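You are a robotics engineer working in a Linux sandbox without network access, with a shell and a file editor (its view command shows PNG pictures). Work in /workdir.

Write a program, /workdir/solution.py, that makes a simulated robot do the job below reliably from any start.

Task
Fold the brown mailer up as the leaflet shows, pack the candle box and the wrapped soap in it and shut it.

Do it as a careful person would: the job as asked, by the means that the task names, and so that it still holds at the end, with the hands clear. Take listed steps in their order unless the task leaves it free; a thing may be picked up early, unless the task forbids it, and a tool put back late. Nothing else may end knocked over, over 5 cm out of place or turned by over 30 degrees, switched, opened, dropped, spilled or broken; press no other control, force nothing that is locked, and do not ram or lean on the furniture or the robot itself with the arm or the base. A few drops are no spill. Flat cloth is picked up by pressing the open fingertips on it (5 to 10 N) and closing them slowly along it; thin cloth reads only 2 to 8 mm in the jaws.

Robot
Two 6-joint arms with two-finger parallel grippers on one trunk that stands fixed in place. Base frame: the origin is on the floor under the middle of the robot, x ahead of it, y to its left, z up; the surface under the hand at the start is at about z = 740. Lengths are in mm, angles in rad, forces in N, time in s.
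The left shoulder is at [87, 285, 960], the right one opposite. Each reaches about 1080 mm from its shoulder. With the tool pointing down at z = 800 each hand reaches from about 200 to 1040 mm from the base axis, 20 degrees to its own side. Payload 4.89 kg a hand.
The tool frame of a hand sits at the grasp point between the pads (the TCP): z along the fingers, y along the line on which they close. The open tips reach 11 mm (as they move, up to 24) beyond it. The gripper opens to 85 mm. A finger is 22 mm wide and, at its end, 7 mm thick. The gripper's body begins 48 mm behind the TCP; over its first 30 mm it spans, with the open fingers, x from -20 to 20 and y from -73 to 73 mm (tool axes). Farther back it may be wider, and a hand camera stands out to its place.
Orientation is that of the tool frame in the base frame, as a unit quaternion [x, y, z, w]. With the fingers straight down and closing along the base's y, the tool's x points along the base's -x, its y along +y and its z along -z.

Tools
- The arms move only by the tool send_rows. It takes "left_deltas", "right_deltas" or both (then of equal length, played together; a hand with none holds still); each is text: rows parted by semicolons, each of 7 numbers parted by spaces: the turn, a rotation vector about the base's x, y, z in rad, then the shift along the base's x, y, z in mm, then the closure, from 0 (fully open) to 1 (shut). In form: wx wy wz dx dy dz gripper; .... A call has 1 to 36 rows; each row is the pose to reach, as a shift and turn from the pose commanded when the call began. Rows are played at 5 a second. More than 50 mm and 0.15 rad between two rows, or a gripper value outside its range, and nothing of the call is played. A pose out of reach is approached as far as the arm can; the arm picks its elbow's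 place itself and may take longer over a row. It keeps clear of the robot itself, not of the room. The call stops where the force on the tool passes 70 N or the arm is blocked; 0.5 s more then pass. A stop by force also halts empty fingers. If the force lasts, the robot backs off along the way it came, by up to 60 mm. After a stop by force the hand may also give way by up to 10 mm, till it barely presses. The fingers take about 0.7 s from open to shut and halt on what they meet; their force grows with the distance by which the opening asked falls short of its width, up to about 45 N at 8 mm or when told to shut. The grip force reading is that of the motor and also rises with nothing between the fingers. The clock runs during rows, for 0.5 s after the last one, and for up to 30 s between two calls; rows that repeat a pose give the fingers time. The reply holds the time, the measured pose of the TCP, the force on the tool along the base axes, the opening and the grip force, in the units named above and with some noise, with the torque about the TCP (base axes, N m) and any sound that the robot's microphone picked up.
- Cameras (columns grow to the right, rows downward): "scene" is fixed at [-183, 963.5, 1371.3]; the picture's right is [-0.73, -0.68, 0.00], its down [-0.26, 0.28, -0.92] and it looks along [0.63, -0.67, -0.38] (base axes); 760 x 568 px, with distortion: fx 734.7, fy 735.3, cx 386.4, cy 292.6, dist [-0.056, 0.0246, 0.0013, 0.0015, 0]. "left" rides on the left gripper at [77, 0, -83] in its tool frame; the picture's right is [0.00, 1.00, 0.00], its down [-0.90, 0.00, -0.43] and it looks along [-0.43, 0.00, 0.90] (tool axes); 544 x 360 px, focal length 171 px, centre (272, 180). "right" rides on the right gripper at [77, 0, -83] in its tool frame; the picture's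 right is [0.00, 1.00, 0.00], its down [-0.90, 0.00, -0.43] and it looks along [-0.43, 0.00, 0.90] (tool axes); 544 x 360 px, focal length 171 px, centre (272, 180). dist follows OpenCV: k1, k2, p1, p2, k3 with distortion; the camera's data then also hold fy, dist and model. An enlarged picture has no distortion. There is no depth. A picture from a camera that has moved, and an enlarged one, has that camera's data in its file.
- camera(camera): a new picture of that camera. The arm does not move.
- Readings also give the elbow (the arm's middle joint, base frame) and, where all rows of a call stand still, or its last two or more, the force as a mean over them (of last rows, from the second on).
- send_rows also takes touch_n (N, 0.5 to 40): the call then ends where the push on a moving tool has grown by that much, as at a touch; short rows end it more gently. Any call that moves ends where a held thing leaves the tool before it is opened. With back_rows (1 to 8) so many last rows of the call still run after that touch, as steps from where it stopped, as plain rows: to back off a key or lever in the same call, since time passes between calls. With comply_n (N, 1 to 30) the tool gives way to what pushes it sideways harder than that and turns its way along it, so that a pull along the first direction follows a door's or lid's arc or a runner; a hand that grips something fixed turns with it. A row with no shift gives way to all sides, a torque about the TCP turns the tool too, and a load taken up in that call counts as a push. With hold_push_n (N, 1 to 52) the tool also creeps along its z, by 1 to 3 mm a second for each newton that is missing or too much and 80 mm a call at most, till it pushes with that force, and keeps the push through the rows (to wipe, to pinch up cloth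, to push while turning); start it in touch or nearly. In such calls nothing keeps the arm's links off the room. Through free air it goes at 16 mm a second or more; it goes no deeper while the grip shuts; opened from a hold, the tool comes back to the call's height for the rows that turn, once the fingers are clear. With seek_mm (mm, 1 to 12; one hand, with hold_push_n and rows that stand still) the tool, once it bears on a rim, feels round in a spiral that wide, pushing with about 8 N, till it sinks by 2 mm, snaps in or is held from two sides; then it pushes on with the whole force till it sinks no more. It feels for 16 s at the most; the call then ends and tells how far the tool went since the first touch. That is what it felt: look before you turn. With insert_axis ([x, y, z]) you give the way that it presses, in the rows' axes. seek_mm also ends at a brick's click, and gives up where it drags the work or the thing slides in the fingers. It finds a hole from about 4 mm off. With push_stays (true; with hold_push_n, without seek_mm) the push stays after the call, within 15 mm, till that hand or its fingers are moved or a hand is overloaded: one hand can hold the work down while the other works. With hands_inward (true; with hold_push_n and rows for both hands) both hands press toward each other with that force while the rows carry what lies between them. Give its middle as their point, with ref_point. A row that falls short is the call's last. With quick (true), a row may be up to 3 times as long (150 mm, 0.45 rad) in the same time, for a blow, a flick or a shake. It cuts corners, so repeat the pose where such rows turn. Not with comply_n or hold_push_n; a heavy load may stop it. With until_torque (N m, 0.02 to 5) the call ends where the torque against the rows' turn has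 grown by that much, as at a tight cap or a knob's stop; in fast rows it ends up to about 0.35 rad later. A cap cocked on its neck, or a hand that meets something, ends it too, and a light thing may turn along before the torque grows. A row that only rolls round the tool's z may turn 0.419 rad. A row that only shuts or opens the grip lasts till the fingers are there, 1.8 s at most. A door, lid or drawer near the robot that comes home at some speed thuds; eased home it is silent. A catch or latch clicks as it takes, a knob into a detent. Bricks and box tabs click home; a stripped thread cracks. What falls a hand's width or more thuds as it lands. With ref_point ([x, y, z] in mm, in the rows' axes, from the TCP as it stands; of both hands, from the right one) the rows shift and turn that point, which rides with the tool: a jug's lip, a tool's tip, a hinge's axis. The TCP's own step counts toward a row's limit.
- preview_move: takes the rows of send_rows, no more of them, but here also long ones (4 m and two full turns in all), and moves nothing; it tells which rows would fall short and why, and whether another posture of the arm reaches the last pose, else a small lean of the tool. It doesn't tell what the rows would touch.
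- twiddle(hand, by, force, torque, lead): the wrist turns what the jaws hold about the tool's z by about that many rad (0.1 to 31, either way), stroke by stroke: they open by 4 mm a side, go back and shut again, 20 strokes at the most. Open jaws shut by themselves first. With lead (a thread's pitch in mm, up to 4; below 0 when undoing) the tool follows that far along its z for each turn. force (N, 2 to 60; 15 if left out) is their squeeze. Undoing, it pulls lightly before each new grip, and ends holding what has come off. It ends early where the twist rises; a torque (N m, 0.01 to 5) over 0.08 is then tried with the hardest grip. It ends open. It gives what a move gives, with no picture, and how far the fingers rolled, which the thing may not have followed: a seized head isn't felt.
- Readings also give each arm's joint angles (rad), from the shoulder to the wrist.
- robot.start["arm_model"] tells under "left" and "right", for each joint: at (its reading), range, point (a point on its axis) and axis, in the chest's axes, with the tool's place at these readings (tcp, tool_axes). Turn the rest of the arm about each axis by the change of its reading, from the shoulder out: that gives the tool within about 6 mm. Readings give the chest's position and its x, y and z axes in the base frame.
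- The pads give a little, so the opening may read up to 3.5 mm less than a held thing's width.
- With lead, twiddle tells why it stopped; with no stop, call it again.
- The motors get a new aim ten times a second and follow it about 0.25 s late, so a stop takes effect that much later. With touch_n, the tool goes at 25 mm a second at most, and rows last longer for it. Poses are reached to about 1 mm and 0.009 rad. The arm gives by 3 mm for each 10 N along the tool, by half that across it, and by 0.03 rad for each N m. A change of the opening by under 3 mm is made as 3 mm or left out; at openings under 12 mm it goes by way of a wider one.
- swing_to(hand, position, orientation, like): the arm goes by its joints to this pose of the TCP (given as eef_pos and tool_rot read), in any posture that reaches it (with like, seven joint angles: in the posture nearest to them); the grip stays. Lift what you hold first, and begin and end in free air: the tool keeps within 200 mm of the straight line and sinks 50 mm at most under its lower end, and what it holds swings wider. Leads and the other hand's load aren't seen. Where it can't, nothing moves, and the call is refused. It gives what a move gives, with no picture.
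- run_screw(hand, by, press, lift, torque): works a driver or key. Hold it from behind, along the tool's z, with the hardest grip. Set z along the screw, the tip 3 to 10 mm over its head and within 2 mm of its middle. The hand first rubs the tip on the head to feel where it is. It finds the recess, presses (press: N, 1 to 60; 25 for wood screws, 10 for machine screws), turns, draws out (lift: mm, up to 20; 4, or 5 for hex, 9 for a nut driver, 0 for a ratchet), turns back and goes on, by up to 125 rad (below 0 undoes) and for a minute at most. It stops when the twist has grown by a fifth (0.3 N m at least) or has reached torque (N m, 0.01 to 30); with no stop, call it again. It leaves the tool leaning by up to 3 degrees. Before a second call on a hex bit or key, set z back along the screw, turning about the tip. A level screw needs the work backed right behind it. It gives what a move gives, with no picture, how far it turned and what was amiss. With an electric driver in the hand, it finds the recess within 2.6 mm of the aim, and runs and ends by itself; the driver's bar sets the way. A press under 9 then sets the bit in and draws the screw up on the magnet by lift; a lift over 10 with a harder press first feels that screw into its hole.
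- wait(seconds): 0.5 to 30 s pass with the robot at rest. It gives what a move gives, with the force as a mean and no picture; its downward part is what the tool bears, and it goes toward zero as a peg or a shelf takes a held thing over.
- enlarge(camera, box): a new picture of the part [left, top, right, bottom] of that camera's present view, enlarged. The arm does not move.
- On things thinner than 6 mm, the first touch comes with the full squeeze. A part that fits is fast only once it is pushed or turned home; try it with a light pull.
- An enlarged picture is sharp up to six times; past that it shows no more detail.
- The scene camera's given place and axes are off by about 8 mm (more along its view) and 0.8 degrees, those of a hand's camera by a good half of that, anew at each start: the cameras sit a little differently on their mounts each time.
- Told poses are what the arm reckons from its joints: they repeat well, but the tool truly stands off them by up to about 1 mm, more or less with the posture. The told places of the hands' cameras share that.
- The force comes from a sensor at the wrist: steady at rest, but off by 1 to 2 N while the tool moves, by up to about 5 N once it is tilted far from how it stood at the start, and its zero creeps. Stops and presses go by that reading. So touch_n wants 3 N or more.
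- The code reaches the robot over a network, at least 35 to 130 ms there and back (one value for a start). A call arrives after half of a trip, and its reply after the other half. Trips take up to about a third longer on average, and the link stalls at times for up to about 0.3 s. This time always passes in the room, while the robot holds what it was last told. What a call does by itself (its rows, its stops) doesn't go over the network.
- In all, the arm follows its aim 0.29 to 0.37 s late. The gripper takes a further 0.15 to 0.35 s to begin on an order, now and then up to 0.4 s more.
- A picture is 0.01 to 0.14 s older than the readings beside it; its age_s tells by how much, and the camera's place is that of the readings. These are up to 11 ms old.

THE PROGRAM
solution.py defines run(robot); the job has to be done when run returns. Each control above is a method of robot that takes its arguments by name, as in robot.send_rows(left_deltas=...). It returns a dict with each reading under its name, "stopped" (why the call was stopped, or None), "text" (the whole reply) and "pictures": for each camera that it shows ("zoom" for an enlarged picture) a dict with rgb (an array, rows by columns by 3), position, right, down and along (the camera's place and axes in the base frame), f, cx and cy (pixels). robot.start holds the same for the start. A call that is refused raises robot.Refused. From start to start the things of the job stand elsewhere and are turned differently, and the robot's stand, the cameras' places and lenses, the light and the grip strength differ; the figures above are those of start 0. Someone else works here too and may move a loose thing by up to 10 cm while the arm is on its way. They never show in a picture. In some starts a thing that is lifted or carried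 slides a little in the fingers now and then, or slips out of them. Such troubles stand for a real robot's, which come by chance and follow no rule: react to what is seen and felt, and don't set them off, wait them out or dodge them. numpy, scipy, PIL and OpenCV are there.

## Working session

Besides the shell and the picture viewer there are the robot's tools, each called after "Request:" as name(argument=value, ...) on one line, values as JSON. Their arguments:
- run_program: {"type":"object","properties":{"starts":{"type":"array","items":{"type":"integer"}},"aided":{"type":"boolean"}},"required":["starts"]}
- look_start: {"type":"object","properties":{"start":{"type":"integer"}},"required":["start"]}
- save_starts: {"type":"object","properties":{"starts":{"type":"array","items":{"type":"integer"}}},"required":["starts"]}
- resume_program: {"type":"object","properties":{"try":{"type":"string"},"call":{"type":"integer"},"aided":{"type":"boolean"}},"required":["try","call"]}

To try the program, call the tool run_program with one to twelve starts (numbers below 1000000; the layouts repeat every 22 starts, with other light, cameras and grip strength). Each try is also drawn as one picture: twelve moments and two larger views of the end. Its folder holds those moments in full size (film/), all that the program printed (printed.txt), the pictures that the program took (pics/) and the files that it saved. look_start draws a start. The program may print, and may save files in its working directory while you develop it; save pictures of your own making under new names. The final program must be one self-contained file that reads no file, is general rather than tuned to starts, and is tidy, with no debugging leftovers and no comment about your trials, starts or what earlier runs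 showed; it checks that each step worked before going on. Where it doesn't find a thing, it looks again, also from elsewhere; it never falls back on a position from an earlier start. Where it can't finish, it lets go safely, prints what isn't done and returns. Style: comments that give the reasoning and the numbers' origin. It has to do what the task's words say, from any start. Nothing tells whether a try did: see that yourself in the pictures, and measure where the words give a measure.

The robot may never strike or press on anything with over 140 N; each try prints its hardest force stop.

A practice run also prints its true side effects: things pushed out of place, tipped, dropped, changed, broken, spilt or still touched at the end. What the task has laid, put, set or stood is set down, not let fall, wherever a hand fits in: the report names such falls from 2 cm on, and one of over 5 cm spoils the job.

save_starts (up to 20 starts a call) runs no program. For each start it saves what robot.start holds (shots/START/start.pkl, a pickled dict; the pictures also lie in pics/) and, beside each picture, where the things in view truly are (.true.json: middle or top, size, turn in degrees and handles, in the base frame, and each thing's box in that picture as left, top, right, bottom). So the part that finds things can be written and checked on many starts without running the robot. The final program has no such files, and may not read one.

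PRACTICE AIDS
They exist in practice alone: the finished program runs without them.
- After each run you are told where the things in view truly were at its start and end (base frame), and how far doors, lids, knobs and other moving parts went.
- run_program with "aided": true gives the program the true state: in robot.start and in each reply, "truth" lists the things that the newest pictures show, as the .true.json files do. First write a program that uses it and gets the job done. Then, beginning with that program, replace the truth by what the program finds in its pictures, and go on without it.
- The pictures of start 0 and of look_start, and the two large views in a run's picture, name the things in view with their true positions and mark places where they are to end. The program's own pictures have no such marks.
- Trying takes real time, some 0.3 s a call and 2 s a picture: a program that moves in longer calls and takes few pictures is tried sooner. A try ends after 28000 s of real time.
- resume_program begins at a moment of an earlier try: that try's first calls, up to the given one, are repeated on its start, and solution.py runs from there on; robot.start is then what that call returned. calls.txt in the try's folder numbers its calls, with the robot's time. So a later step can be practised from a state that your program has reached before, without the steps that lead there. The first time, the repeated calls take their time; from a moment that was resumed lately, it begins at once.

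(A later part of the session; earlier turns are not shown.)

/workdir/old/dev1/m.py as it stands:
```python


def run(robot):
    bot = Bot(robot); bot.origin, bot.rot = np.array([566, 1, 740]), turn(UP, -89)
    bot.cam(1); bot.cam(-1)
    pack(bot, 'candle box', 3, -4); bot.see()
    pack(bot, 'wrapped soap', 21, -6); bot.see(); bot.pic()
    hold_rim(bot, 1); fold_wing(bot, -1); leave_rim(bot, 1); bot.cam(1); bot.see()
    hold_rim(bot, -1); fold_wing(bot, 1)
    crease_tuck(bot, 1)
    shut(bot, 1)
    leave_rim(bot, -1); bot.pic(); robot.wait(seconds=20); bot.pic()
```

```bash
cd /workdir && cat dev/stages.py
```

```text
def grasp_frame(place):
    """The hand for a good, and the good's place with the yaw that keeps the wrist mid-range."""
    side = 1 if place[1] < 0 else -1
    easy = -90 - side * 45
    return side, np.array([place[0], place[1], easy + wrapped(place[2] - easy, 180)])


def shoulder(side):
    return np.array([60.0, -side * 420])


def grasp(name, side, place, width):
    home = turn(UP, -place[2])[:2, :2] @ (shoulder(side) - place[:2])
    way = unit(home) * [16, 1]
    lean = way * max(np.linalg.norm(home) - 905, 0) / 4.5 / (way @ unit(home))
    lean = np.clip(lean, (-28, -9), (28, 9))
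    rot = cv2.Rodrigues(np.radians([-lean[1], lean[0], 0]))[0] @ aim(side, 0, 0, 0)
    return tips_at([0, 0, max(GOODS[name][2] - 11, 3 + abs(rot[2, :2]) @ [11, 47])], rot, width)


def holds(job, side, name):
    return abs(job.read(side, 'grip_width') - GOODS[name][1]) < 4 and job.read(side, 'gripper_force') > 6


def take(job, name):
    """Grip a good across its width; returns the hand and the grip in the good's frame."""
    for _ in range(4):
        side, place = grasp_frame(job.goods[name])
        job.go({side: [grasp(name, side, place, 85).moved(UP * 120)]}, hold=1, place=place)
        seen = find_good([job.view(side)], name)
        if seen is None:
            job.go({s: [standby(s)] for s in HAND}, hold=1, place=(*job.place[:2], -90))
            seen = find_good([job.view(s) for s in HAND], name)
            if seen is None:
                raise Trouble(f'the {name} is not to be seen')
        job.goods[name] = seen
        if np.linalg.norm(seen[:2] - place[:2]) > 30:
            continue
        job.goods[name] = place = np.array([*seen[:2], place[2] + wrapped(seen[2] - place[2], 180)])
        grip = grasp(name, side, place, GOODS[name][1] - 2)
        wide = grasp(name, side, place, 80)
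        job.go({side: [wide.moved(UP * 22)]}, step=30, place=place)
        if not job.go({side: [wide]}, step=5, place=place, touch_n=5):
            job.go({side: [grasp(name, side, place, grip.width + 6)] * 3 + [grip]}, hold=4, place=place)
            if holds(job, side, name):
                return side, grip
        job.go({side: [wide.moved(UP * 10)]}, hold=3, place=place)
    raise Trouble(f'no grip on the {name}')


def set_down(job, side, grip, place):
    job.go({side: [grip]}, step=4, hold=1, place=place, touch_n=4)
    pose = job.at(side, place).moved(width=grip.width + 8)
    job.go({side: [pose]}, hold=3, place=place)
    job.go({side: [pose.moved(UP * 100)]}, step=15, place=place)


def slides(place, edge):
    """Places through which the blank is slid to the table's edge, at most 60 degrees of turn for each touch-down."""
    twist = wrapped(-90 - place[2])
    count = int(abs(twist) / 60) + 1
    return [np.array([edge + (72 if k == count else 120), 0, place[2] + twist * k / count]) for k in range(1, count + 1)]


def clear_the_way(job):
    cell = 5
    cells = np.stack(np.meshgrid(np.arange(0, 1200, cell), np.arange(-800, 800, cell), TABLE), axis=-1)[:, :, 0]

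    def covered(solids, places):
        image = np.zeros(cells.shape[:2], np.uint8)
        for place in places:
            for solid in solids:
                corners = np.rint((placed(solid, place) - cells[0, 0])[:, :2] / cell).astype(np.int32)
                cv2.fillConvexPoly(image, cv2.convexHull(corners), 1)
        return image > 0

    stops = [job.place] + slides(job.place, job.edge)
    needed = covered(mailer_solids({}), [p for a, b in zip(stops, stops[1:]) for p in np.linspace(a, b, 15)])
    needed |= (abs(cells[..., 1]) < 330) & (cells[..., 0] < job.edge + 370)
    bare = np.any([view.shows(view.masks['table'], cells) for view in job.views], axis=0)
    for name, (length, width, height) in GOODS.items():
        side, place = grasp_frame(job.goods[name])
        if not (covered([cuboid(length + 30, width + 30, height)], [place]) & needed).any():
            continue
        room = cv2.distanceTransform((bare & ~needed).astype(np.uint8), cv2.DIST_L2, 5) * cell
        reach = np.linalg.norm(cells[..., :2] - shoulder(side), axis=-1)
        merit = np.minimum(room, length / 2 + 30) - 0.03 * np.linalg.norm(cells[..., :2] - place[:2], axis=-1)
        merit[(reach > 850) | (side * cells[..., 1] > 0)] = -np.inf
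        move_good(job, name, cells[np.unravel_index(merit.argmax(), merit.shape)][:2])


def move_good(job, name, target):
    side, grip = take(job, name)
    place = np.array([*target, job.goods[name][2]])
    job.go({side: [grip.moved(UP * 25)]}, step=10, place=job.goods[name])
    job.go({side: [grip.moved(UP * 25), grip.moved(UP * 10)]}, step=25, place=place)
    if not holds(job, side, name):
        raise Trouble(f'the {name} slipped out')
    set_down(job, side, grip, place)
    job.goods[name] = place


def aligned(job):
    return abs(job.place[0] - job.edge - 74) < 11 and abs(job.place[1]) < 30 and abs(wrapped(job.place[2] + 90)) < 4


PRESS_SPOTS = np.array([(x, y, 0) for x, y in mirrored([(60, -100), (135, -88), (140, 0), (208, 0), (135, 88), (120, 185), (50, 268)])])


def slide_blank(job):
    start, end = job.place, slides(job.place, job.edge)[0]
    way = np.linspace(start, end, 12)
    tracks = np.array([placed(PRESS_SPOTS, place)[:, :2] for place in way])
    fit = {s: ((tracks[..., 0] > job.edge + 20) & (np.linalg.norm(tracks - shoulder(s), axis=-1) < 970)).all(axis=0)
           for s in HAND}
    apart = (tracks[:, :, None, 1] - tracks[:, None, :, 1]).min(axis=0) * np.outer(fit[-1], fit[1])
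    if apart.max() < 130:
        raise Trouble('the hands cannot both get on the blank')
    spots = dict(zip((-1, 1), PRESS_SPOTS[list(np.unravel_index(apart.argmax(), apart.shape))]))
    across = turn(UP, -90 - (start[2] + end[2]) / 2)
    tips = {s: press_pose(s, 0, 0, 0, 18, -50).moved(spots[s], across) for s in HAND}
    job.go({s: [tips[s].moved(UP * 110)] for s in HAND})
    job.go({s: [tips[s].moved(UP * 30)] for s in HAND}, step=30)
    job.go({s: [tips[s].moved(UP * -5)] for s in HAND}, step=6, hold=2)
    job.go({s: [tips[s].moved((x, y, -5), turn(UP, yaw)) for x, y, yaw in way] for s in HAND},
           step=15, hold=1, place=(0, 0, 0))
    job.place = end
    job.go({s: [tips[s].moved(UP * 15), tips[s].moved(UP * 60)] for s in HAND}, step=10)


def press_pose(side, x, y, width, lean=5, toward=-90, camera=-90):
    pose = tips_at([side * x, y, 3], aim(side, lean, toward, camera), width)
    return pose.moved(UP * 11 * abs(pose.rot[2, 0]))


def hold_down(job, side, pose, height=90):
    job.go({side: [pose.moved(UP * height), pose.moved(UP * 12), pose.moved(UP * 3)]})
    bear_down(job, side, pose)


def bear_down(job, side, pose):
    job.go({side: [pose]}, hold=9, hold_push_n=32, push_stays=True, insert_axis=[0, 0, -1])
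    if job.push(side) < 20 or abs(job.height(side) - pose.tip()[2]) > 8:
        raise Trouble('the holding hand has missed the card')


def check_pinch(job, side):
    if not 1.2 < job.read(side, 'grip_width') < 7:
        raise Trouble('the fingers have missed the card')


def let_up(job, side, height=100):
    job.go({side: [job.at(side).moved(UP * 20)]}, step=8)
    job.go({side: [job.at(side).moved(UP * height)]})


def pinch_front(angle, width, radius=33, off=0):
    rot, _ = folded('front', {'front': angle})
    return tips_at(spot('front', {'front': angle}, -45, -61.5 - radius, 1.5 + off), axes(rot[:, 1], [-1, 0, 0]), width)


def fold_front(job):
    hold_down(job, 1, press_pose(1, 62, 15, 50, 30, 0, 0))
    rot = aim(-1, 35, -90, 0)
    under = lambda y, z: tips_at([-45, y, z], rot, 85, -UP)
    lifted = lambda a: tips_at(spot('front', {'front': a}, -45, -124, 0) + 12 * rot[:, 2], rot, 85, -UP)
    job.go({-1: [under(-150, 60), under(-145, 0), under(-130, -12), under(-118, -11)]})
    job.go({-1: [lifted(a) for a in (5, 10, 20, 30, 40, 50)]}, step=8)
    job.go({-1: [pinch_front(55, w, 34 + w * 13 / 85, w / 2 - 1.5) for w in (85, 70, 55, 40, 25, 12)]
            + [pinch_front(55, 0, 34)]}, step=8, hold=4)
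    check_pinch(job, -1)
    let_up(job, 1)
    job.go({1: [standby(1)]})
    job.go({-1: [pinch_front(a, 0) for a in np.linspace(55, 146, 12)]}, step=8, hold=2)
    job.go({-1: [pinch_front(a, 0) for a in np.linspace(146, 80, 8)]}, step=8)
    let_go(job, -1)
    look(job, {'front': 76})


def let_go(job, side):
    pose = job.at(side)
    job.go({side: [pose.moved(width=40)]}, hold=3)
    job.go({side: [pose.backed(90, 40)]})


def grip_front(job, side):
    pose = lambda y, w: tips_at([side * 45, y, 38], aim(side, 25, 0, 0), w)
    job.go({side: [pose(-66, 60).backed(100), pose(-66, 60)]})
    job.go({side: [pose(-62, 0)]}, hold=5)
    check_pinch(job, side)
    job.go({side: [pose(-61.5, 0).moved(-2 * UP)]}, hold=1)


def under_tuck(angle, width=85):
    x = np.interp(angle, (7, 40), (68, 58))
    off = np.interp(angle, (7, 40, 60, 90, 112), (18, 26, 21, 11, 12))
    return tips_at(spot('lid', {'back': angle}, x, 267, -off), aim(1, 52, 0, -90), width, -UP)


def on_back(angle, y=112):
    rot = aim(1, np.interp(y, (112, 267), (40, 50)), np.interp(y, (112, 190, 267), (25, 25, 5)), 180)
    point = spot('lid', {'back': angle}, np.interp(y, (112, 267), (30, 60)), y, 0)
    return rod_at(point, -folded('back', {'back': angle})[0][:, 2], rot)


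def fold_back(job):
    grip_front(job, -1)
    grip = job.at(-1)
    start = under_tuck(6.8)
    job.go({-1: [grip.moved(rot=turn((0, -1, 0), 10), about=(-241, 0, 0))],
            1: [start.moved((70, 15, 100)), start.moved((55, 15, 0))]}, step=30)
    job.go({1: [start.moved((25, 0, 0)), start]}, step=15)
    job.go({-1: [grip]}, step=8)
    let_go(job, -1)
    hold_down(job, -1, press_pose(-1, 50, -18, 70, 0))
    job.go({1: [under_tuck(a) for a in np.linspace(8, 98, 12)]}, step=20, hold=1)
    job.go({1: [under_tuck(a) for a in np.linspace(98, 42, 6)]}, step=20)
    let_up(job, -1)
    hold_down(job, -1, press_pose(-1, 205, 0, 85, 25, 0, 0))
    job.go({1: [under_tuck(a) for a in np.linspace(42, 105, 8)] + [under_tuck(108, 0)]}, step=20, hold=1)
    job.go({1: [on_back(112, 267)]}, step=20)
    job.go({1: [on_back(a, y) for a, y in np.linspace((112, 267), (122, 112), 4)]}, step=12, hold=1)
    job.go({1: [on_back(a) for a in np.linspace(122, 158, 7)]}, step=5, hold=3)
    job.go({1: [on_back(a) for a in np.linspace(158, 115, 5)]
            + [on_back(115).moved((40, 70, 10)), on_back(115).moved((190, 70, 100))]}, step=20)
    let_up(job, -1)
    job.angles.update({'lid': 0, **{('back ear', s): -6 for s in HAND}, **{('front ear', s): -4 for s in HAND}})
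    look(job, {'back': 76})


def slide_in(job):
    grip_front(job, -1)
    grip = job.at(-1)
    job.place = np.array([min(job.edge + 170, 680), 0, -90])
    job.go({-1: [grip]}, step=15, hold=1)
    let_go(job, -1)
    look(job)


EAR_AIMS = {'back': ((0, 45, 25), (45, 45, 0), (90, 40, -20), (130, 30, -45), (165, 22, -70)),
            'front': ((0, 40, -30), (45, 40, -20), (90, 40, 0), (130, 30, 20), (165, 20, 50))}


def on_ear(side, wall, angle, gap=0):
    panel, way = (wall + ' ear', side), 1 if wall == 'back' else -1
    angles = {wall: np.interp(angle, (-30, 0, 90, 150), (80, 88, 86, 70)), panel: angle}
    keys = np.array(EAR_AIMS[wall])
    lean, toward = (np.interp(angle, keys[:, 0], keys[:, k]) for k in (1, 2))
    return rod_at(spot(panel, angles, side * 147, way * 82, -gap), -folded(panel, angles)[0][:, 2], aim(side, lean, toward, -90))


def fold_ears(job, side):
    hold_down(job, -side, press_pose(-side, 45, -8, 60, 0))
    for wall in ('back', 'front'):
        start = on_ear(side, wall, -25, 10)
        job.go({side: [start.backed(30).moved(UP * 80), start.backed(30), start]})
        job.go({side: [on_ear(side, wall, a) for a in np.linspace(-25, 165, 16)]}, step=10, hold=1)
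        job.go({side: [on_ear(side, wall, a) for a in np.linspace(165, 65, 7)] + [on_ear(side, wall, 65).backed(110)]}, step=20)
    let_up(job, -side)
    look(job, {('back ear', side): 87, ('front ear', side): 87})


def on_side(side, outer, top, inner, radius, lean, finger, gap=0, y=-8):
    angles = {('outer', side): outer, ('top', side): top, ('inner', side): inner}
    point, normal = spot(('inner', side), angles, side * (178 + radius), y, -gap), -folded(('inner', side), angles)[0][:, 2]
    width = 75 if finger > 0 else 65 if outer < 80 else (117 - side * point[0]) / np.cos(np.radians(lean))
    return finger_at(point, normal, aim(side, lean, 0, -90), width, [finger * side, 0, 0])


CREASE = ((55, 0, 0, 46, 35), (70, 0, 0, 35, 35), (88, 0, 0, 16, 33), (90, 20, 4, 16, 28), (90, 45, 6, 16, 18), (90, 66, 8, 16, 10))
ROLL = ((48, 35, 0, 42, 40), (62, 55, 0, 42, 38), (75, 65, 0, 42, 35), (85, 78, 4, 40, 30), (86, 88, 10, 38, 20), (87, 90, 24, 37, 10), (88, 90, 40, 38, 3), (89, 90, 55, 42, 0), (90, 90, 70, 49, 0))


def crease_side(job, side, pivot):
    grip = job.at(-side)
    rot = aim(side, 35, 0, -90)
    lifted = lambda a: tips_at(spot(('inner', side), {('outer', side): a}, side * 238.5, -8, 0) + 12 * rot[:, 2], rot, 85, -UP)
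    start = lifted(7)
    tilt = np.degrees(34 / (238 + pivot))
    job.go({-side: [grip.moved(rot=turn((0, -side, 0), tilt), about=(-side * pivot, 0, 0))],
            side: [start.moved((side * 30, 0, 100)), start.moved((side * 30, 0, 0))]}, step=30)
    job.go({side: [start]}, step=10)
    job.go({-side: [grip]}, step=6)
    job.go({side: [lifted(a) for a in np.linspace(7, 50, 7)]}, step=12)
    job.go({side: [on_side(side, *k, 1) for k in CREASE]}, step=5, hold=2)
    job.go({side: [on_side(side, *k, 1) for k in ((90, 35, 0, 16, 20), (70, 35, 0, 25, 30), (45, 35, 0, 35, 35))]
            + [on_side(side, 45, 35, 0, 35, 35, 1, 30)]}, step=10)


def on_ears(side, angle, gap=0):
    x, y, z = spot(('back ear', side), {'back': angle, ('back ear', side): 85}, side * 152, 111)
    return tips_at([x, 0, z + gap], aim(side, 0, 0, 0), 2 * y - 7)


def press_ears(job, side):
    job.go({side: [job.at(side).moved(width=40)]}, hold=3)
    job.go({side: [job.at(side).backed(70), on_ears(side, 62, 40), on_ears(side, 62, 6)]})
    job.go({side: [on_ears(side, a, -1) for a in np.linspace(62, 91, 8)]}, step=3, hold=2)
    job.go({side: [job.at(side)]}, hold=6, hold_push_n=20, push_stays=True)


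def roll_side(job, side):
    start = on_side(side, *ROLL[0], -1, 20)
    job.go({side: [start.moved((0, 0, 30)), start]})
    for part in (ROLL[:6], ROLL[6:]):
        job.go({side: [on_side(side, *k, -1) for k in part]}, step=5, hold=1)


def palm_on(side, x, height, width, lean=38):
    rot = aim(side, lean, -90, -90)
    return Pose([side * x, -17, height] - rot @ [11, 0, -50], rot, width)


def latch(job, side):
    swung = lambda height, angle: palm_on(side, 105, height, 24).moved(rot=turn((0, -side, 0), angle), about=(side * 105, -17, height))
    job.go({side: [palm_on(side, 100, 72, 33)]}, step=6)
    job.clicked = False
    job.go({side: [palm_on(side, 104.9, 71, w) for w in (13, 0)]}, step=1.5, hold=4)
    job.go({side: [swung(71, 0)]}, hold=3)
    job.go({side: [swung(64, 0)] + [swung(64, a) for a in np.linspace(2, 12, 6)]}, step=2, hold=1)
    for force in (35, 45, 50, 55, 60, 64, 64, 64):
        try:
            job.go({side: [job.at(side).moved(-UP * 0.42 * (force - job.push(side)))]}, step=2, hold=8)
        except Trouble:
            pass
        if job.clicked:
            break
    job.go({side: [swung(72, 0)]}, step=6)
    job.go({side: [palm_on(side, 105, 72, 40).backed(80)]})


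def fold_side(job, side):
    grip_front(job, -side)
    crease_side(job, side, 241 if side == 1 else 110)
    if side == 1:
        press_ears(job, -side)
    roll_side(job, side)
    latch(job, side)
    if side == 1:
        let_up(job, -side)
    else:
        let_go(job, -side)
    job.angles.update({'front': 89.5, 'back': 89.5, ('front ear', side): 89.5, ('back ear', side): 89.5})
    look(job, {('outer', side): 89.6, ('top', side): 93.7, ('inner', side): 85.7})


def pack(job, name):
    floor, y = {'candle box': (3, -4), 'soap': (21, -6)}[name]
    side, grip = take(job, name)
    job.go({side: [grip.moved(UP * 90)]}, step=20, place=job.goods[name])
    inside = grip.moved((0, y, floor + 3))
    above = grip.moved((0, y, 90))
    job.go({side: [above.moved((side * 190, -10, 0)), above]}, step=25)
    job.go({side: [inside.moved(UP * 15)]}, step=10)
    set_down(job, side, inside, job.place)
    job.view(side)
    job.go({side: [job.at(side).moved((side * 190, -10, 20))]})
    look(job)


def hold_rim(job, side):
    pose = tips_at([side * 113, -18, 64], aim(side, 30, 0, 0), 60)
    job.go({side: [pose.backed(70), pose.backed(5)]})
    bear_down(job, side, pose)


def leave_rim(job, side):
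    job.go({side: [job.at(side).moved(UP * 20)]}, step=8)
    job.go({side: [job.at(side).backed(70)]})


WING_AIMS = ((0, 40, 40), (45, 45, 20), (90, 48, -10), (130, 42, -45), (165, 32, -75))


def on_wing(side, angle, gap=0):
    angles = {'back': 90, 'lid': np.interp(angle, (0, 20, 90, 165), (0, 8, 0, -9)), ('wing', side): angle}
    keys = np.array(WING_AIMS)
    lean, toward = (np.interp(angle, keys[:, 0], keys[:, k]) for k in (1, 2))
    return rod_at(spot(('wing', side), angles, side * 137, 180, -gap), -folded(('wing', side), angles)[0][:, 2], aim(side, lean, toward, -90))


def fold_wing(job, side):
    hold_rim(job, -side)
    start = on_wing(side, -5, 12)
    job.go({side: [start.moved((side * 70, 20, 70)), start.moved((side * 10, 15, 10)), start]})
    job.go({side: [on_wing(side, a) for a in np.linspace(-5, 168, 15)]}, step=10, hold=2)
    job.go({side: [on_wing(side, a) for a in np.linspace(165, 65, 7)] + [on_wing(side, 65).backed(80)]}, step=20)
    leave_rim(job, -side)
    look(job, {('wing', side): 90})


def pinch_tuck(lid, tuck, width=0):
    angles = {'back': 90, 'lid': lid, 'tuck': tuck}
    rot, _ = folded('tuck', angles)
    return tips_at(spot('tuck', angles, 20, 244.1 + 17), axes(-rot[:, 1], [1, 0, 0]), width)


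def crease_tuck(job):
    hold_rim(job, -1)
    start = pinch_tuck(0, 0, 50)
    job.go({1: [start.backed(55).moved((120, -20, 0)), start.backed(55), start]})
    job.go({1: [pinch_tuck(0, 0)]}, hold=5)
    check_pinch(job, 1)
    keys = ((0, 0), (-14, 30), (-14, 94), (56, 10), (28, 40))
    for a, b in zip(keys, keys[1:]):
        job.go({1: [pinch_tuck(*k) for k in np.linspace(a, b, 9)]}, hold=1)
    job.go({1: [pinch_tuck(*keys[-1], 40)]}, hold=3)
    job.go({1: [pinch_tuck(*keys[-1], 40).backed(60), pinch_tuck(*keys[-1], 40).backed(60).moved((150, 0, 0))]})
    leave_rim(job, -1)
    look(job, {'lid': 27, 'tuck': 40})


def astride(lid, tuck, radius, width=54):
    angles = {'back': 90, 'lid': lid, 'tuck': tuck}
    rot, shift = folded('lid', angles)
    point = spot('tuck', angles, 15, 244.1 + radius, 0)
    slope = np.arcsin((point - shift) @ rot[:, 2] / width)
    chord = np.cos(slope) * rot[:, 1] + np.sin(slope) * rot[:, 2]
    return tips_at(point, axes(np.cross([1, 0, 0], chord), [1, 0, 0]), width, chord)


SHUT = (((28, 44, 40), (30, 60, 40), (31, 75, 39)), ((32, 90, 37), (34, 108, 35), (37, 124, 33)), ((45, 124, 33), (55, 124, 32)), ((62, 122, 32), (67, 117, 32), (72, 110, 32), (77, 103, 30)))


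def shut(job):
    hold_rim(job, -1)
    start = astride(*SHUT[0][0])
    job.go({1: [start.moved((120, -20, 70)), start.moved(UP * 50), start.moved(UP * 15)]})
    for part in SHUT:
        job.go({1: [astride(*k) for k in part]}, step=6, hold=1)
    job.go({1: [job.at(1).moved((0, -8, 10)), job.at(1).moved((0, -8, 60))]}, step=10)
    down = lambda z: tips_at([15, -42, z], aim(1, 0, 0, 0), 0)
    job.go({1: [down(150)]}, hold=2)
    job.go({1: [down(100), down(72)]}, step=8)
    job.go({1: [down(64)]}, step=2, hold=3)
    job.go({1: [down(130)]}, step=20)
    leave_rim(job, -1)
    look(job, {'lid': 90, 'tuck': 90})


def align(job):
    for _ in range(6):
        if aligned(job):
            return
        clear_the_way(job)
        slide_blank(job)
        look(job)


STEPS = [(survey,), (align,), (calibrate,), (align,), (fold_front,), (fold_back,), (slide_in,), (fold_ears, 1), (fold_ears, -1),
         (fold_side, 1), (fold_side, -1), (pack, 'candle box'), (pack, 'soap'), (fold_wing, -1), (fold_wing, 1), (crease_tuck,), (shut,)]
```

```bash
cd /workdir && cat dev/sight.py dev/looks.py dev/hooks.py dev/m.py
```

```text
class View:
    """A hand camera's picture, sorted by colour."""

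    def __init__(self, picture, mount):
        self.mount = mount
        self.focal, self.centre = picture['f'], np.array([picture['cx'], picture['cy']]) - 0.5
        self.position = np.array(picture['position'], float)
        self.axes = np.column_stack([picture[k] for k in ('right', 'down', 'along')]).astype(float)
        rgb = cv2.GaussianBlur(picture['rgb'].astype(np.float32), (0, 0), 0.7) + 2
        red, blue = np.log(rgb[..., 0] / rgb[..., 1]), np.log(rgb[..., 2] / rgb[..., 1])
        lit = rgb.max(axis=2) > 30
        green = lit & (red < -0.1) & (blue < -0.1)
        if green.sum() < 500:
            raise Trouble('the table is not in view')
        table_red = np.median(red[green])
        red, blue = red - table_red, blue - np.median(blue[green])
        self.masks = {'table': lit & (red < 0.09) & (abs(blue) < 0.15),
                      'card': lit & (red > 0.27) & (-0.35 < blue) & (blue < 0.03),
                      'candle box': lit & (red > 0.2) & (blue < -0.42) & (blue < -1.3 * red),
                      'soap': lit & (red > 0.25) & (blue > 0.33)}
        self.borders = self.find_borders(rgb[..., 0] - np.exp(table_red + 0.17) * rgb[..., 1])

    def find_borders(self, redness):
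        """Sub-pixel points at which each thing borders on the table."""
        inside = (redness > 0).astype(np.uint8)
        points = np.argwhere(inside > cv2.erode(inside, cv2.getStructuringElement(cv2.MORPH_CROSS, (3, 3))))[::2]
        slope = np.stack(np.gradient(cv2.GaussianBlur(redness, (0, 0), 1)), axis=-1)[tuple(points.T)]
        inward = slope / (np.linalg.norm(slope, axis=1, keepdims=True) + 1e-6)
        sample = lambda image, t: map_coordinates(image.astype(np.float32), (points + t * inward).T, order=1)
        profile = np.array([sample(redness, t) for t in np.arange(-3, 2.6, 0.5)])
        share = np.clip((profile - profile[0]) / np.maximum(profile[-1] - profile[0], 1), 0, 1)
        exact = points + (2.75 - 0.5 * share.sum(axis=0))[:, None] * inward
        beside_table = sample(self.masks['table'], -3) * sample(self.masks['table'], -4.5) > 0.5
        near = {name: sample(cv2.dilate(self.masks[name].astype(np.uint8), np.ones((5, 5))), 1) > 0 for name in GOODS}
        near['card'] = (sample(self.masks['card'], 2.5) > 0.5) & ~np.any(list(near.values()), axis=0)
        return {name: exact[beside_table & chosen, ::-1] for name, chosen in near.items()}

    def camera(self):
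        return self.position + self.axes @ self.mount[:3], self.axes @ cv2.Rodrigues(np.radians(self.mount[3:]))[0]

    def pixels(self, points):
        position, axes = self.camera()
        seen = (points - position) @ axes
        return self.centre + self.focal * seen[..., :2] / np.maximum(seen[..., 2:], 10)

    def shows(self, image, points):
        """Value of an image at these points in the room; 0 where they are out of view."""
        column, row = np.moveaxis(np.rint(self.pixels(points)).astype(int), -1, 0)
        return np.pad(image, 1)[np.clip(row + 1, 0, image.shape[0] + 1), np.clip(column + 1, 0, image.shape[1] + 1)]

    def on_plane(self, pixels, z):
        position, axes = self.camera()
        rays = np.c_[(pixels - self.centre) / self.focal, np.ones(len(pixels))] @ axes.T
        return position + rays * ((z - position[2]) / np.minimum(rays[:, 2:], -0.05))

    def misfit(self, name, solids):
        """How far (px) each border point of a thing lies outside the outline of these convex solids."""
        gaps = np.full(len(self.borders[name]), np.inf)
        for corners in np.split(self.pixels(np.vstack(solids)), np.cumsum([len(s) for s in solids[:-1]], dtype=int)):
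            hull = corners[cv2.convexHull(corners.astype(np.float32), returnPoints=False)[:, 0]]
            along = np.roll(hull, -1, axis=0) - hull
            normals = along[:, ::-1] * [1, -1] / np.linalg.norm(along, axis=1, keepdims=True)
            gaps = np.minimum(gaps, (self.borders[name] @ normals.T - (hull * normals).sum(axis=1)).max(axis=1))
        return gaps


def search(views, solids, middle, span, step):
    """The few places (x, y, yaw) on a grid at which the solids lie most on card and least on the table."""
    mix = np.random.default_rng(0).dirichlet
    points = np.vstack([mix(np.full(len(s), 0.1), 16) @ s for s in solids])
    xs, ys, yaws = (np.arange(m - s, m + s + 1, d) for m, s, d in zip(middle, span, step))
    shifts = np.stack(np.meshgrid(xs, ys, 0), axis=-1).reshape(-1, 1, 3)
    images = [view.masks['card'] - 1.0 * view.masks['table'] for view in views]
    scores = np.array([sum(view.shows(image, placed(points, (0, 0, yaw)) + shifts).mean(axis=1)
                           for view, image in zip(views, images)) for yaw in yaws])
    best = np.pad(scores.max(axis=1), 1, constant_values=-np.inf)
    peaks = np.flatnonzero((best[1:-1] >= best[:-2]) & (best[1:-1] > best[2:]) & (best[1:-1] > best.max() - 0.3))
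    return [(*shifts[scores[k].argmax(), 0, :2], yaws[k]) for k in peaks]


def misfits(views, name, solids, place):
    solids = [placed(s, place) for s in solids]
    return np.concatenate([view.misfit(name, solids) for view in views])


def refine(misfit, guess, spread):
    """Least squares on border points, of which some belong to other things: the tolerance narrows from 4 px to 1."""
    guess = values = np.array(guess, float)
    for scale in (4, 1):
        def residuals(x):
            gaps = misfit(x)
            return np.r_[gaps / np.hypot(1, gaps / scale), (x - guess) / spread]
        values = least_squares(residuals, values, x_scale=spread, xtol=1e-5, ftol=1e-4, max_nfev=25).x
    return values


def standby(side):
    return tips_at([side * 290, -30, 210], aim(side, 15, 0, -90), 85)


def find_good(views, name):
    """Place of a good on the table, or None."""
    length, width, height = GOODS[name]
    blobs = []
    for view in views:
        mask = cv2.morphologyEx(view.masks[name].astype(np.uint8), cv2.MORPH_CLOSE, np.ones((5, 5)))
        for contour in cv2.findContours(mask, cv2.RETR_EXTERNAL, cv2.CHAIN_APPROX_NONE)[0]:
            outline = view.on_plane(contour[:, 0], TABLE + height / 2)[:, :2]
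            (x, y), (a, b), yaw = cv2.minAreaRect(outline.astype(np.float32))
            if x < 1150 and abs(y) < 620 and 0.6 < max(a, b) / length < 1.6 and 0.5 < min(a, b) / width < 2:
                blobs.append((cv2.contourArea(contour), view, (x, y, yaw if a > b else yaw + 90)))
    if not blobs:
        return None
    _, view, place = max(blobs, key=lambda blob: blob[0])
    return refine(lambda x: misfits([view], name, [cuboid(length, width, height)], x), place, np.array([15., 15, 15]))


def find_edge(views):
    """The table's front edge: where, in line with the robot, the green begins."""
    xs = np.arange(300, 800, 2.0)
    cells = np.stack(np.meshgrid(xs, np.arange(-400, 401, 10), TABLE), axis=-1)[:, :, 0]
    green = np.mean([view.shows(view.masks['table'], cells) for view in views], axis=(0, 1))
    return xs[np.argmax(green > green.max() / 3)]


def cost(views, angles, place):
    return np.minimum(misfits(views, 'card', mailer_solids(angles), place) ** 2, 9).sum()


def fit_mailer(views, angles, place):
    """Place and crease angles that bring the model's outline onto the card's."""
    hinges = list(angles)
    x = refine(lambda x: misfits(views, 'card', mailer_solids(dict(zip(hinges, x[3:]))), x[:3]),
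               [*place, *angles.values()], np.array([30, 30, 15] + [4] * len(hinges)))
    return x[:3], dict(zip(hinges, x[3:]))


def find_mailer(views, angles, middle, span, step):
    fits = [fit_mailer(views, angles, place) for place in search(views, mailer_solids(angles), middle, span, step)]
    return min(fits, key=lambda fit: cost(views, fit[1], fit[0]))


def seen_well(views, angles, place):
    return np.sum(abs(misfits(views, 'card', mailer_solids(angles), place)) < 3) > 120


def survey(job):
    for x, y in ((680, 190), (740, 340), (600, 260)):
        job.go({s: [tips_at([s * y, 0, 290], aim(s, 10, 90, -90), 85)] for s in HAND}, hold=1, place=(x, 0, -90))
        job.views = views = [job.view(side) for side in HAND]
        job.edge = find_edge(views)
        job.place, _ = find_mailer(views, {}, (750, 0, 0), (300, 400, 175), (20, 20, 10))
        job.goods = {name: find_good(views, name) for name in GOODS}
        if seen_well(views, {}, job.place) and all(place is not None for place in job.goods.values()):
            return
    raise Trouble('the blank and both goods are not all to be seen')


def calibrate(job):
    views = []
    for x, y, z, lean, toward, camera in ((190, 60, 230, 8, 180, 20), (150, -90, 250, 20, 0, -150), (290, -30, 210, 15, 0, -90)):
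        job.go({s: [tips_at([s * x, y, z], aim(s, lean, toward, camera), 85)] for s in HAND}, hold=1)
        views += [job.view(side) for side in HAND]

    def misfit(x):
        job.mounts[1][:], job.mounts[-1][:] = x[3:9], x[9:]
        return misfits(views, 'card', mailer_solids({}), x[:3])

    x = refine(misfit, [*job.place, *np.zeros(12)], np.array([30, 30, 15] + [5, 5, 5, 0.5, 0.5, 0.5] * 2))
    misfit(x)
    job.place, job.edge = x[:3], find_edge(views[-2:])


def look(job, expected={}):
    """Find the mailer anew, and measure the creases that were just worked."""
    job.go({side: [standby(side)] for side in HAND}, hold=1, place=(*job.place[:2], -90))
    job.views = views = [job.view(side) for side in HAND]
    job.angles.update(expected)
    place, angles = find_mailer(views, job.angles, job.place, (120, 120, 30), (12, 12, 6))
    for hinge, wanted in expected.items():
        angles[hinge] = min(range(-40, 121, 5), key=lambda a: cost(views, {**angles, hinge: a}, place) + ((a - wanted) / 8) ** 2)
    job.place, job.angles = fit_mailer(views, angles, place)


import sys, os, pickle, json, time
np.set_printoptions(precision=0, suppress=True, linewidth=220)
LOG = open('log.txt', 'w')
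def log(*a): print(*a, file=LOG, flush=True)
NAMES = {'front wall': 'front', 'back wall': 'back', 'lid': 'lid', 'tuck flap': 'tuck'}
for _s, _h in HAND.items():
    for _a, _b in (('front ear',) * 2, ('back ear',) * 2, ('outer wall', 'outer'), ('wall top', 'top'), ('inner wall', 'inner'), ('lid wing', 'wing')): NAMES[f'{_h} {_a}'] = (_b, _s)
def ab(n): return n[0].upper() if isinstance(n, str) else 'RL'[n[1] < 0] + ''.join(w[0] for w in n[0].split()).lower()


class Spy:
    def __init__(self, robot):
        self.r, self.start, self.n, self.T, self.A, self.fresh, self.pics = robot, robot.start, 0, {}, {}, {}, []
        self.note(robot.start)
    def note(self, o):
        self.fresh = {}
        for t in o.get('truth') or []:
            n = t['name'].replace('brown mailer ', '').replace('wrapped ', '')
            if n in NAMES: self.A[NAMES[n]] = self.fresh[NAMES[n]] = t['now']
            elif 'centre' in t:
                if n in self.T and np.linalg.norm(np.subtract(t['centre'], self.T[n]['centre'])) > 12 and n != 'brown mailer': log('      *', n, self.T[n]['centre'], '->', t['centre'], t['yaw'], 'tilt', t['tilt'])
                self.T[n] = t
    def place(self, n='brown mailer'):
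        t = self.T.get(n); return None if t is None else np.array([*t['centre'][:2], t['yaw']])
    def __getattr__(self, k):
        def call(**kw):
            self.n += 1; o = getattr(self.r, k)(**kw); self.note(o)
            if k == 'camera': self.pics.append(o['pictures'][kw['camera']])
            if k == 'send_rows':
                for l in o['text'].split('\n'):
                    if not l.startswith(('time', 'left_', 'right_', 'chest', 'stops so far', 'left joints', 'right joints')) and 'held thing left' not in l: log('      >>', l[:170])
            return o
        return call


_go, _view = Job.go, Job.view
def go(self, paths, *a, **k):
    f = sys._getframe(1); r = self.robot
    try: return _go(self, paths, *a, **k)
    finally:
        pl = self.place if k.get('place') is None or not np.any(k['place']) else k['place']; R = turn(UP, -pl[2])
        st = ' | '.join('%s%s F%s w%.0f g%.0f' % (HAND[s][0], R @ (self.measured(s).tip() - [pl[0], pl[1], TABLE]), R @ self.read(s, 'ft_force'), self.read(s, 'grip_width'), self.read(s, 'gripper_force')) for s in paths)
        d = '' if r.place() is None or self.place is None else 'd%s' % np.r_[(turn(UP, -self.place[2]) @ np.r_[(r.place() - self.place)[:2], 0])[:2], wrapped(r.place()[2] - self.place[2])]
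        log('  %s:%d #%d' % (f.f_code.co_name[:11], f.f_lineno - f.f_code.co_firstlineno, r.n), re.sub(r'\[ +', '[', re.sub(r'\.(?=[ \]])', '', re.sub(' +', ' ', ' '.join([st, *['(%.0f)' % self.push(s) for s in HAND if s not in paths], d])))), ' '.join('%s=%.0f' % (ab(n), v) for n, v in r.fresh.items() if abs(v) > 1.5 and abs(v - r.shown.get(n, 0)) > 1.5))
        r.shown.update({n: v for n, v in r.fresh.items() if abs(v - r.shown.get(n, 0)) > 1.5})
Job.go = go
RECORD = []
def spied(fn):
    @__import__("functools").wraps(fn)
    def call(job, *a, **k):
        r = job.robot; n = len(r.pics); before = (None if job.place is None else np.array(job.place), dict(job.angles))
        try: return fn(job, *a, **k)
        finally:
            RECORD.append(dict(fn=fn.__name__, args=a, before=before, pics=r.pics[n:], mounts={s: m.copy() for s, m in job.mounts.items()}, true=r.place(), A=dict(r.A), T=dict(r.T), n=r.n))
            pickle.dump(RECORD, open('looks.pkl', 'wb'))
            e = '' if r.place() is None else 'err %.1f %.1f %.1f' % (*(job.place - r.place())[:2], wrapped(job.place[2] - r.place()[2]))
            log('  LOOK', fn.__name__, '%.1f %.1f %.1f' % tuple(job.place), e, ' '.join('%s=%.0f' % (ab(h), v) + ('/%.0f' % r.A[h] if h in r.A else '') for h, v in job.angles.items()), *(['edge', job.edge, *(' '.join('%.1f' % v for v in m) + ';' for m in job.mounts.values())] if fn.__name__ != 'look' else []))
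    return call
look, survey, calibrate = map(spied, (look, survey, calibrate))
STEPS = [({'survey': survey, 'calibrate': calibrate}.get(s[0].__name__, s[0]), *s[1:]) for s in STEPS]


def dev_run(robot, resume=None, last=99):
    spy = Spy(robot); spy.shown = {}; job = Job(spy); first = 0; states = {}
    if resume:
        states = pickle.load(open('/workdir/runs/%s/states.pkl' % resume[0], 'rb')); first = resume[1]
        spy.n, state = states[first]; job.__dict__.update(state)
    for k in range(first, min(last + 1, len(STEPS))):
        step, *args = STEPS[k]
        states[k] = (spy.n, pickle.loads(pickle.dumps({n: v for n, v in job.__dict__.items() if n in ('mounts', 'place', 'angles', 'goods', 'edge', 'seen')}))); pickle.dump(states, open('states.pkl', 'wb'))
        log('STEP', k, step.__name__, *args, 'from call', spy.n, 't=%.0f' % job.reading['time'] if 'time' in job.reading else '')
        try: step(job, *args)
        except Trouble as t:
            log('TROUBLE', t); return


def run(robot):
    dev_run(robot)
```

```bash
cd /workdir; ls runs | tail -8; sed -n '/STEP 15/,$p' runs/048_start7/log.txt | cut -c1-200
```

```text
045_start2
046_start2
047_start20
047_start8
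048_start16
048_start7
048_start8
048_start9
STEP 15 crease_tuck from call 237 t=553
  hold_rim:2 #238 l[-115 -18 68] F[-0 0 -0] w59 g0 (0) d[1 -1 0] 
  bear_down:1 #239 l[-113 -17 61] F[-2 -4 31] w62 g10 (-0) d[1 -1 0] 
  crease_tuck:3 #240 r[20 61 201] F[0 -0 0] w50 g0 (31) d[1 -1 0] 
  crease_tuck:4 #241 r[20 60 202] F[0 -0 -0] w3 g41 (30) d[1 -1 0] 
  crease_tuck:8 #242 r[20 84 199] F[2 -3 3] w3 g42 (33) d[1 -1 0] T=26 L=-7 B=86
  crease_tuck:8 #243 r[19 72 186] F[-2 -5 1] w3 g42 (32) d[-0 0 0] T=91
  crease_tuck:8 #244 r[20 -56 140] F[-1 -5 4] w3 g42 (32) d[-0 0 0] T=11 L=54 B=91
  crease_tuck:8 #245 r[20 -12 177] F[2 -5 2] w3 g42 (32) d[-0 0 0] T=40 L=29 B=89
  crease_tuck:9 #246 r[19 -11 177] F[-1 -3 -2] w40 g0 (32) d[-0 0 0] L=27
  crease_tuck:10 #247 r[170 -67 199] F[-1 -2 -2] w40 g0 (32) d[-0 0 0] 
  leave_rim:1 #249 l[-113 -16 81] F[-0 -0 -1] w59 g0 (-1) d[1 0 0] 
  leave_rim:2 #250 l[-149 -16 141] F[0 0 -2] w59 g0 (-1) d[1 0 0] 
  look:2 #251 r[289 -30 210] F[-0 -1 -0] w85 g0 | l[-289 -30 209] F[0 0 -1] w83 g0 d[1 0 0] 
  LOOK look 634.1 2.2 -88.8 err 1.1 1.2 0.2 F=89/90 L=25/27 Rbe=90/90 Lbe=90/90 Rfe=90/90 Lfe=90/90 B=91/89 Ro=90/90 Rt=95/93 Ri=85/86 Lo=93/90 Lt=86/93 Li=85/86 Lw=90/91 Rw=87/92 T=41/40
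STEP 16 shut from call 253 t=587
  hold_rim:2 #254 l[-115 -18 68] F[-1 1 -1] w60 g0 (-0) d[1 -1 -0] 
  bear_down:1 #255 l[-113 -17 61] F[-3 -4 33] w62 g10 (-0) d[1 -1 -0] 
  shut:3 #256 r[14 -9 186] F[0 0 -0] w54 g0 (33) d[1 -1 -0] 
  shut:5 #257 r[15 -12 153] F[-0 -1 2] w54 g1 (33) d[1 -1 -0] T=57 L=37
  shut:5 #258 r[14 -0 122] F[1 -4 4] w55 g3 (33) d[1 -1 -0] T=117 L=40
  shut:5 #259 r[14 -13 101] F[0 -3 4] w55 g2 (33) d[1 -1 -0] T=119 L=54
  shut:5 #260 r[14 -31 74] F[-0 3 4] w55 g2 (33) d[1 -1 -0] T=107 L=72 F=88
  shut:6 #261 r[14 -41 131] F[-1 -1 -0] w54 g0 (31) d[1 -2 -1] T=76 L=47
  shut:8 #262 r[14 -43 151] F[-0 -1 1] w0 g37 (31) d[1 -2 -1] T=66 L=40 B=91
      * candle box [629.0, 2.0, 752.0] -> [654.0, -3.0, 752.0] 98.0 tilt 0
      * soap [627.0, 0.0, 771.0] -> [652.0, -5.0, 771.0] -82.0 tilt 0
  shut:9 #264 r[15 -43 73] F[1 -1 2] w0 g36 (-1) d[6 34 8] T=87 F=89 L=67
  shut:10 #265 r[15 -43 64] F[0 -2 1] w0 g36 (-1) d[6 37 8] 
  shut:11 #266 r[15 -42 130] F[0 -1 0] w0 g37 (-1) d[6 37 8] T=69 L=43
  leave_rim:1 #267 l[-113 -17 80] F[-0 0 -1] w59 g0 (0) d[6 37 8] 
  leave_rim:2 #268 l[-149 -16 139] F[0 0 -1] w59 g0 (0) d[6 37 8] 
  look:2 #269 r[290 -30 210] F[-0 -1 -0] w85 g0 | l[-290 -30 210] F[-0 0 -1] w85 g0 d[6 38 8] T=66
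  LOOK look 672.9 -3.2 -80.7 err 0.9 -0.2 0.3 F=89/89 L=39/43 Rbe=90/90 Lbe=90/90 Rfe=90/90 Lfe=90/90 B=91/90 Ro=92/90 Rt=95/93 Ri=85/86 Lo=92/90 Lt=86/93 Li=85/87 Lw=90/91 Rw=87/92 T=67/66
```

```bash
cd /workdir && sed -n '/STEP 15/,$p' runs/048_start16/log.txt | cut -c1-200; echo; cat runs/048_start9/log.txt | cut -c1-200; echo;  sed -n '/STEP 3/,$p' runs/048_start8/log.txt | cut -c1-200
```

```text
STEP 15 crease_tuck from call 245 t=584
  hold_rim:2 #246 l[-115 -18 68] F[-1 1 1] w60 g0 (1) d[0 -1 1] 
  bear_down:1 #247 l[-113 -17 61] F[-2 -3 32] w62 g9 (1) d[0 -1 1] 
  crease_tuck:3 #248 r[20 60 202] F[0 -1 1] w50 g0 (31) d[0 -1 1] 
  crease_tuck:4 #249 r[19 60 201] F[1 0 0] w3 g46 (31) d[0 -1 1] 
  crease_tuck:8 #250 r[19 84 199] F[1 -5 0] w3 g45 (31) d[1 -0 1] T=26 L=-7 B=86
  crease_tuck:8 #251 r[19 71 185] F[2 -8 0] w3 g46 (31) d[1 1 1] T=91
  crease_tuck:8 #252 r[20 -55 140] F[8 -6 4] w3 g45 (32) d[2 1 1] T=12 L=54 B=91
  crease_tuck:8 #253 r[20 -11 177] F[7 -6 0] w3 g45 (32) d[2 1 1] T=41 L=27
  crease_tuck:9 #254 r[20 -11 177] F[4 -5 -0] w40 g0 (32) d[2 1 1] 
  crease_tuck:10 #255 r[169 -66 199] F[5 -5 -0] w40 g0 (32) d[2 1 1] 
  leave_rim:1 #257 l[-114 -17 80] F[-1 0 1] w59 g0 (-0) d[2 1 1] 
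  leave_rim:2 #258 l[-150 -17 140] F[-2 0 0] w59 g0 (0) d[2 1 1] 
  look:2 #259 r[290 -30 210] F[-0 -2 1] w85 g0 | l[-290 -30 209] F[-0 1 1] w83 g0 d[2 1 1] 
  LOOK look 687.3 3.3 -89.2 err 0.3 1.3 -0.2 F=89/90 L=25/26 Rbe=90/90 Lbe=90/90 Rfe=90/90 Lfe=90/90 B=92/90 Ro=93/90 Rt=86/94 Ri=85/86 Lo=91/90 Lt=96/94 Li=85/85 Lw=88/91 Rw=91/91 T=42/41
STEP 16 shut from call 261 t=621
  hold_rim:2 #262 l[-115 -18 68] F[-1 0 1] w59 g0 (1) d[1 -0 0] 
  bear_down:1 #263 l[-113 -17 61] F[-2 -2 31] w61 g9 (1) d[1 -0 0] 
  shut:3 #264 r[15 -10 186] F[-2 2 2] w54 g0 (31) d[1 -0 0] 
  shut:5 #265 r[15 -12 153] F[-0 -0 3] w55 g1 (30) d[1 -0 0] T=54 L=37
  shut:5 #266 r[15 1 123] F[0 -4 7] w55 g4 (32) d[1 -0 0] T=116 L=42 B=88
  shut:5 #267 r[14 -12 102] F[-2 -3 4] w55 g3 (32) d[1 -0 0] T=119 L=52 B=90
  shut:5 #268 r[15 -32 75] F[2 -2 4] w54 g1 (32) d[1 -0 0] T=107 L=71 F=88
  shut:6 #269 r[15 -40 132] F[2 -2 -0] w53 g0 (32) d[1 -0 0] T=102
  shut:8 #270 r[15 -43 150] F[-0 -0 0] w0 g39 (32) d[1 -0 0] B=91
  shut:9 #271 r[15 -42 73] F[-0 -1 2] w0 g40 (32) d[1 -0 0] L=85 T=95
  shut:10 #272 r[15 -43 66] F[0 1 3] w0 g41 (32) d[1 -0 0] L=88 T=91
  shut:11 #273 r[15 -42 130] F[-0 -1 -0] w0 g40 (32) d[1 -0 0] 
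  leave_rim:1 #275 l[-114 -17 80] F[-1 0 1] w59 g0 (-0) d[1 -0 0] 
  leave_rim:2 #276 l[-149 -17 140] F[-1 -0 1] w59 g0 (0) d[1 -0 0] 
  look:2 #277 r[289 -30 210] F[-0 -2 1] w85 g0 | l[-290 -30 210] F[-0 0 1] w85 g0 d[1 -0 0] 
  LOOK look 687.0 2.8 -89.3 err 0.0 0.8 -0.3 F=90/89 L=85/88 Rbe=90/90 Lbe=90/90 Rfe=90/90 Lfe=90/90 B=92/91 Ro=93/90 Rt=87/94 Ri=85/86 Lo=91/90 Lt=96/94 Li=85/85 Lw=88/91 Rw=91/91 T=90/91

STEP 0 survey from call 0 t=0
  survey:2 #1 r[190 -0 289] F[-0 -0 0] w85 g0 | l[-190 -0 290] F[-0 -0 0] w85 g0  
  LOOK survey 805.2 -85.1 151.6 err 0.2 -0.1 -0.4  edge 552.0 0.0 0.0 0.0 0.0 0.0 0.0; 0.0 0.0 0.0 0.0 0.0 0.0;
STEP 1 align from call 3 t=2
  take:4 #4 l[-0 -1 127] F[0 -0 0] w85 g0 (0) d[0 0 0] 
  take:17 #6 l[-0 0 29] F[0 0 0] w80 g0 (0) d[0 0 0] 
  take:18 #7 l[-0 0 7] F[-0 -0 0] w80 g0 (0) d[0 0 0] 
  take:19 #8 l[-1 -0 7] F[-0 0 0] w48 g18 (0) d[0 0 0] 
      * candle box [685.0, 275.0, 749.0] -> [685.0, 275.0, 775.0] 146.0 tilt 0
  move_good:3 #9 l[-0 -0 32] F[0 0 -1] w48 g19 (0) d[0 0 0] 
      * candle box [685.0, 275.0, 775.0] -> [719.0, 427.0, 760.0] 146.0 tilt 0
  move_good:4 #10 l[-0 0 17] F[0 0 -0] w48 g18 (0) d[0 0 0] 
  set_down:1 #11 l[-0 0 7] F[0 0 -0] w48 g18 (0) d[0 0 0] 
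  set_down:3 #12 l[-0 -0 8] F[0 0 1] w54 g0 (1) d[0 0 0] 
  set_down:4 #13 l[0 -0 108] F[0 -0 -0] w54 g0 (0) d[0 0 0] 
  take:4 #14 r[0 0 129] F[1 -1 0] w85 g0 (-0) d[0 0 0] 
  take:17 #16 r[0 -0 32] F[-0 -0 0] w80 g0 (-0) d[0 0 0] 
  take:18 #17 r[-0 0 10] F[-0 -0 0] w80 g0 (-0) d[0 0 0] 
  take:19 #18 r[0 0 10] F[0 -0 0] w52 g18 (-0) d[0 0 0] 
  move_good:3 #20 r[0 0 35] F[0 -0 0] w49 g0 (-0) d[0 0 0] 
  move_good:4 #21 r[-0 -0 20] F[0 -1 1] w49 g0 (-0) d[0 0 0] 
TROUBLE the soap slipped out

STEP 3 align from call 38 t=69
STEP 4 fold_front from call 38 t=69
  hold_down:1 #39 r[62 15 11] F[-0 -1 0] w50 g0 (-0) d[0 -1 0] 
  bear_down:1 #40 r[62 16 8] F[-0 -6 30] w52 g8 (-1) d[0 -1 0] 
  fold_front:5 #41 l[-45 -83 14] F[0 -0 1] w85 g0 (33) d[0 -1 0] 
  fold_front:6 #42 l[-45 -62 63] F[-1 -3 -2] w85 g3 (32) d[0 -1 0] F=49
  fold_front:7 #43 l[-45 -82 33] F[-1 -5 6] w3 g48 (31) d[1 1 -1] F=54
  let_up:1 #45 r[62 16 28] F[1 -1 -0] w50 g0 (2) d[1 4 -1] 
  let_up:2 #46 r[62 16 128] F[0 -1 -0] w50 g0 (2) d[-0 4 -1] 
  fold_front:11 #47 r[291 -30 210] F[0 -0 -0] w85 g0 (3) d[-0 4 -1] 
      >> left hand out of reach, approached as far as the arm can: row 23 (row 23: joint 3 at its end (1 is at the shoulder); short by 5.0 mm and 0.07 rad)
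  fold_front:12 #48 l[-45 -34 26] F[2 6 9] w3 g48 (0) d[-1 -3 0] F=140 Lfe=-6 Rfe=-6
TROUBLE left hand out of reach, approached as far as the arm can: row 23 (row 23: joint 3 at its end (1 is at the shoulder); short by 5.0 mm and 0.07 rad)
```

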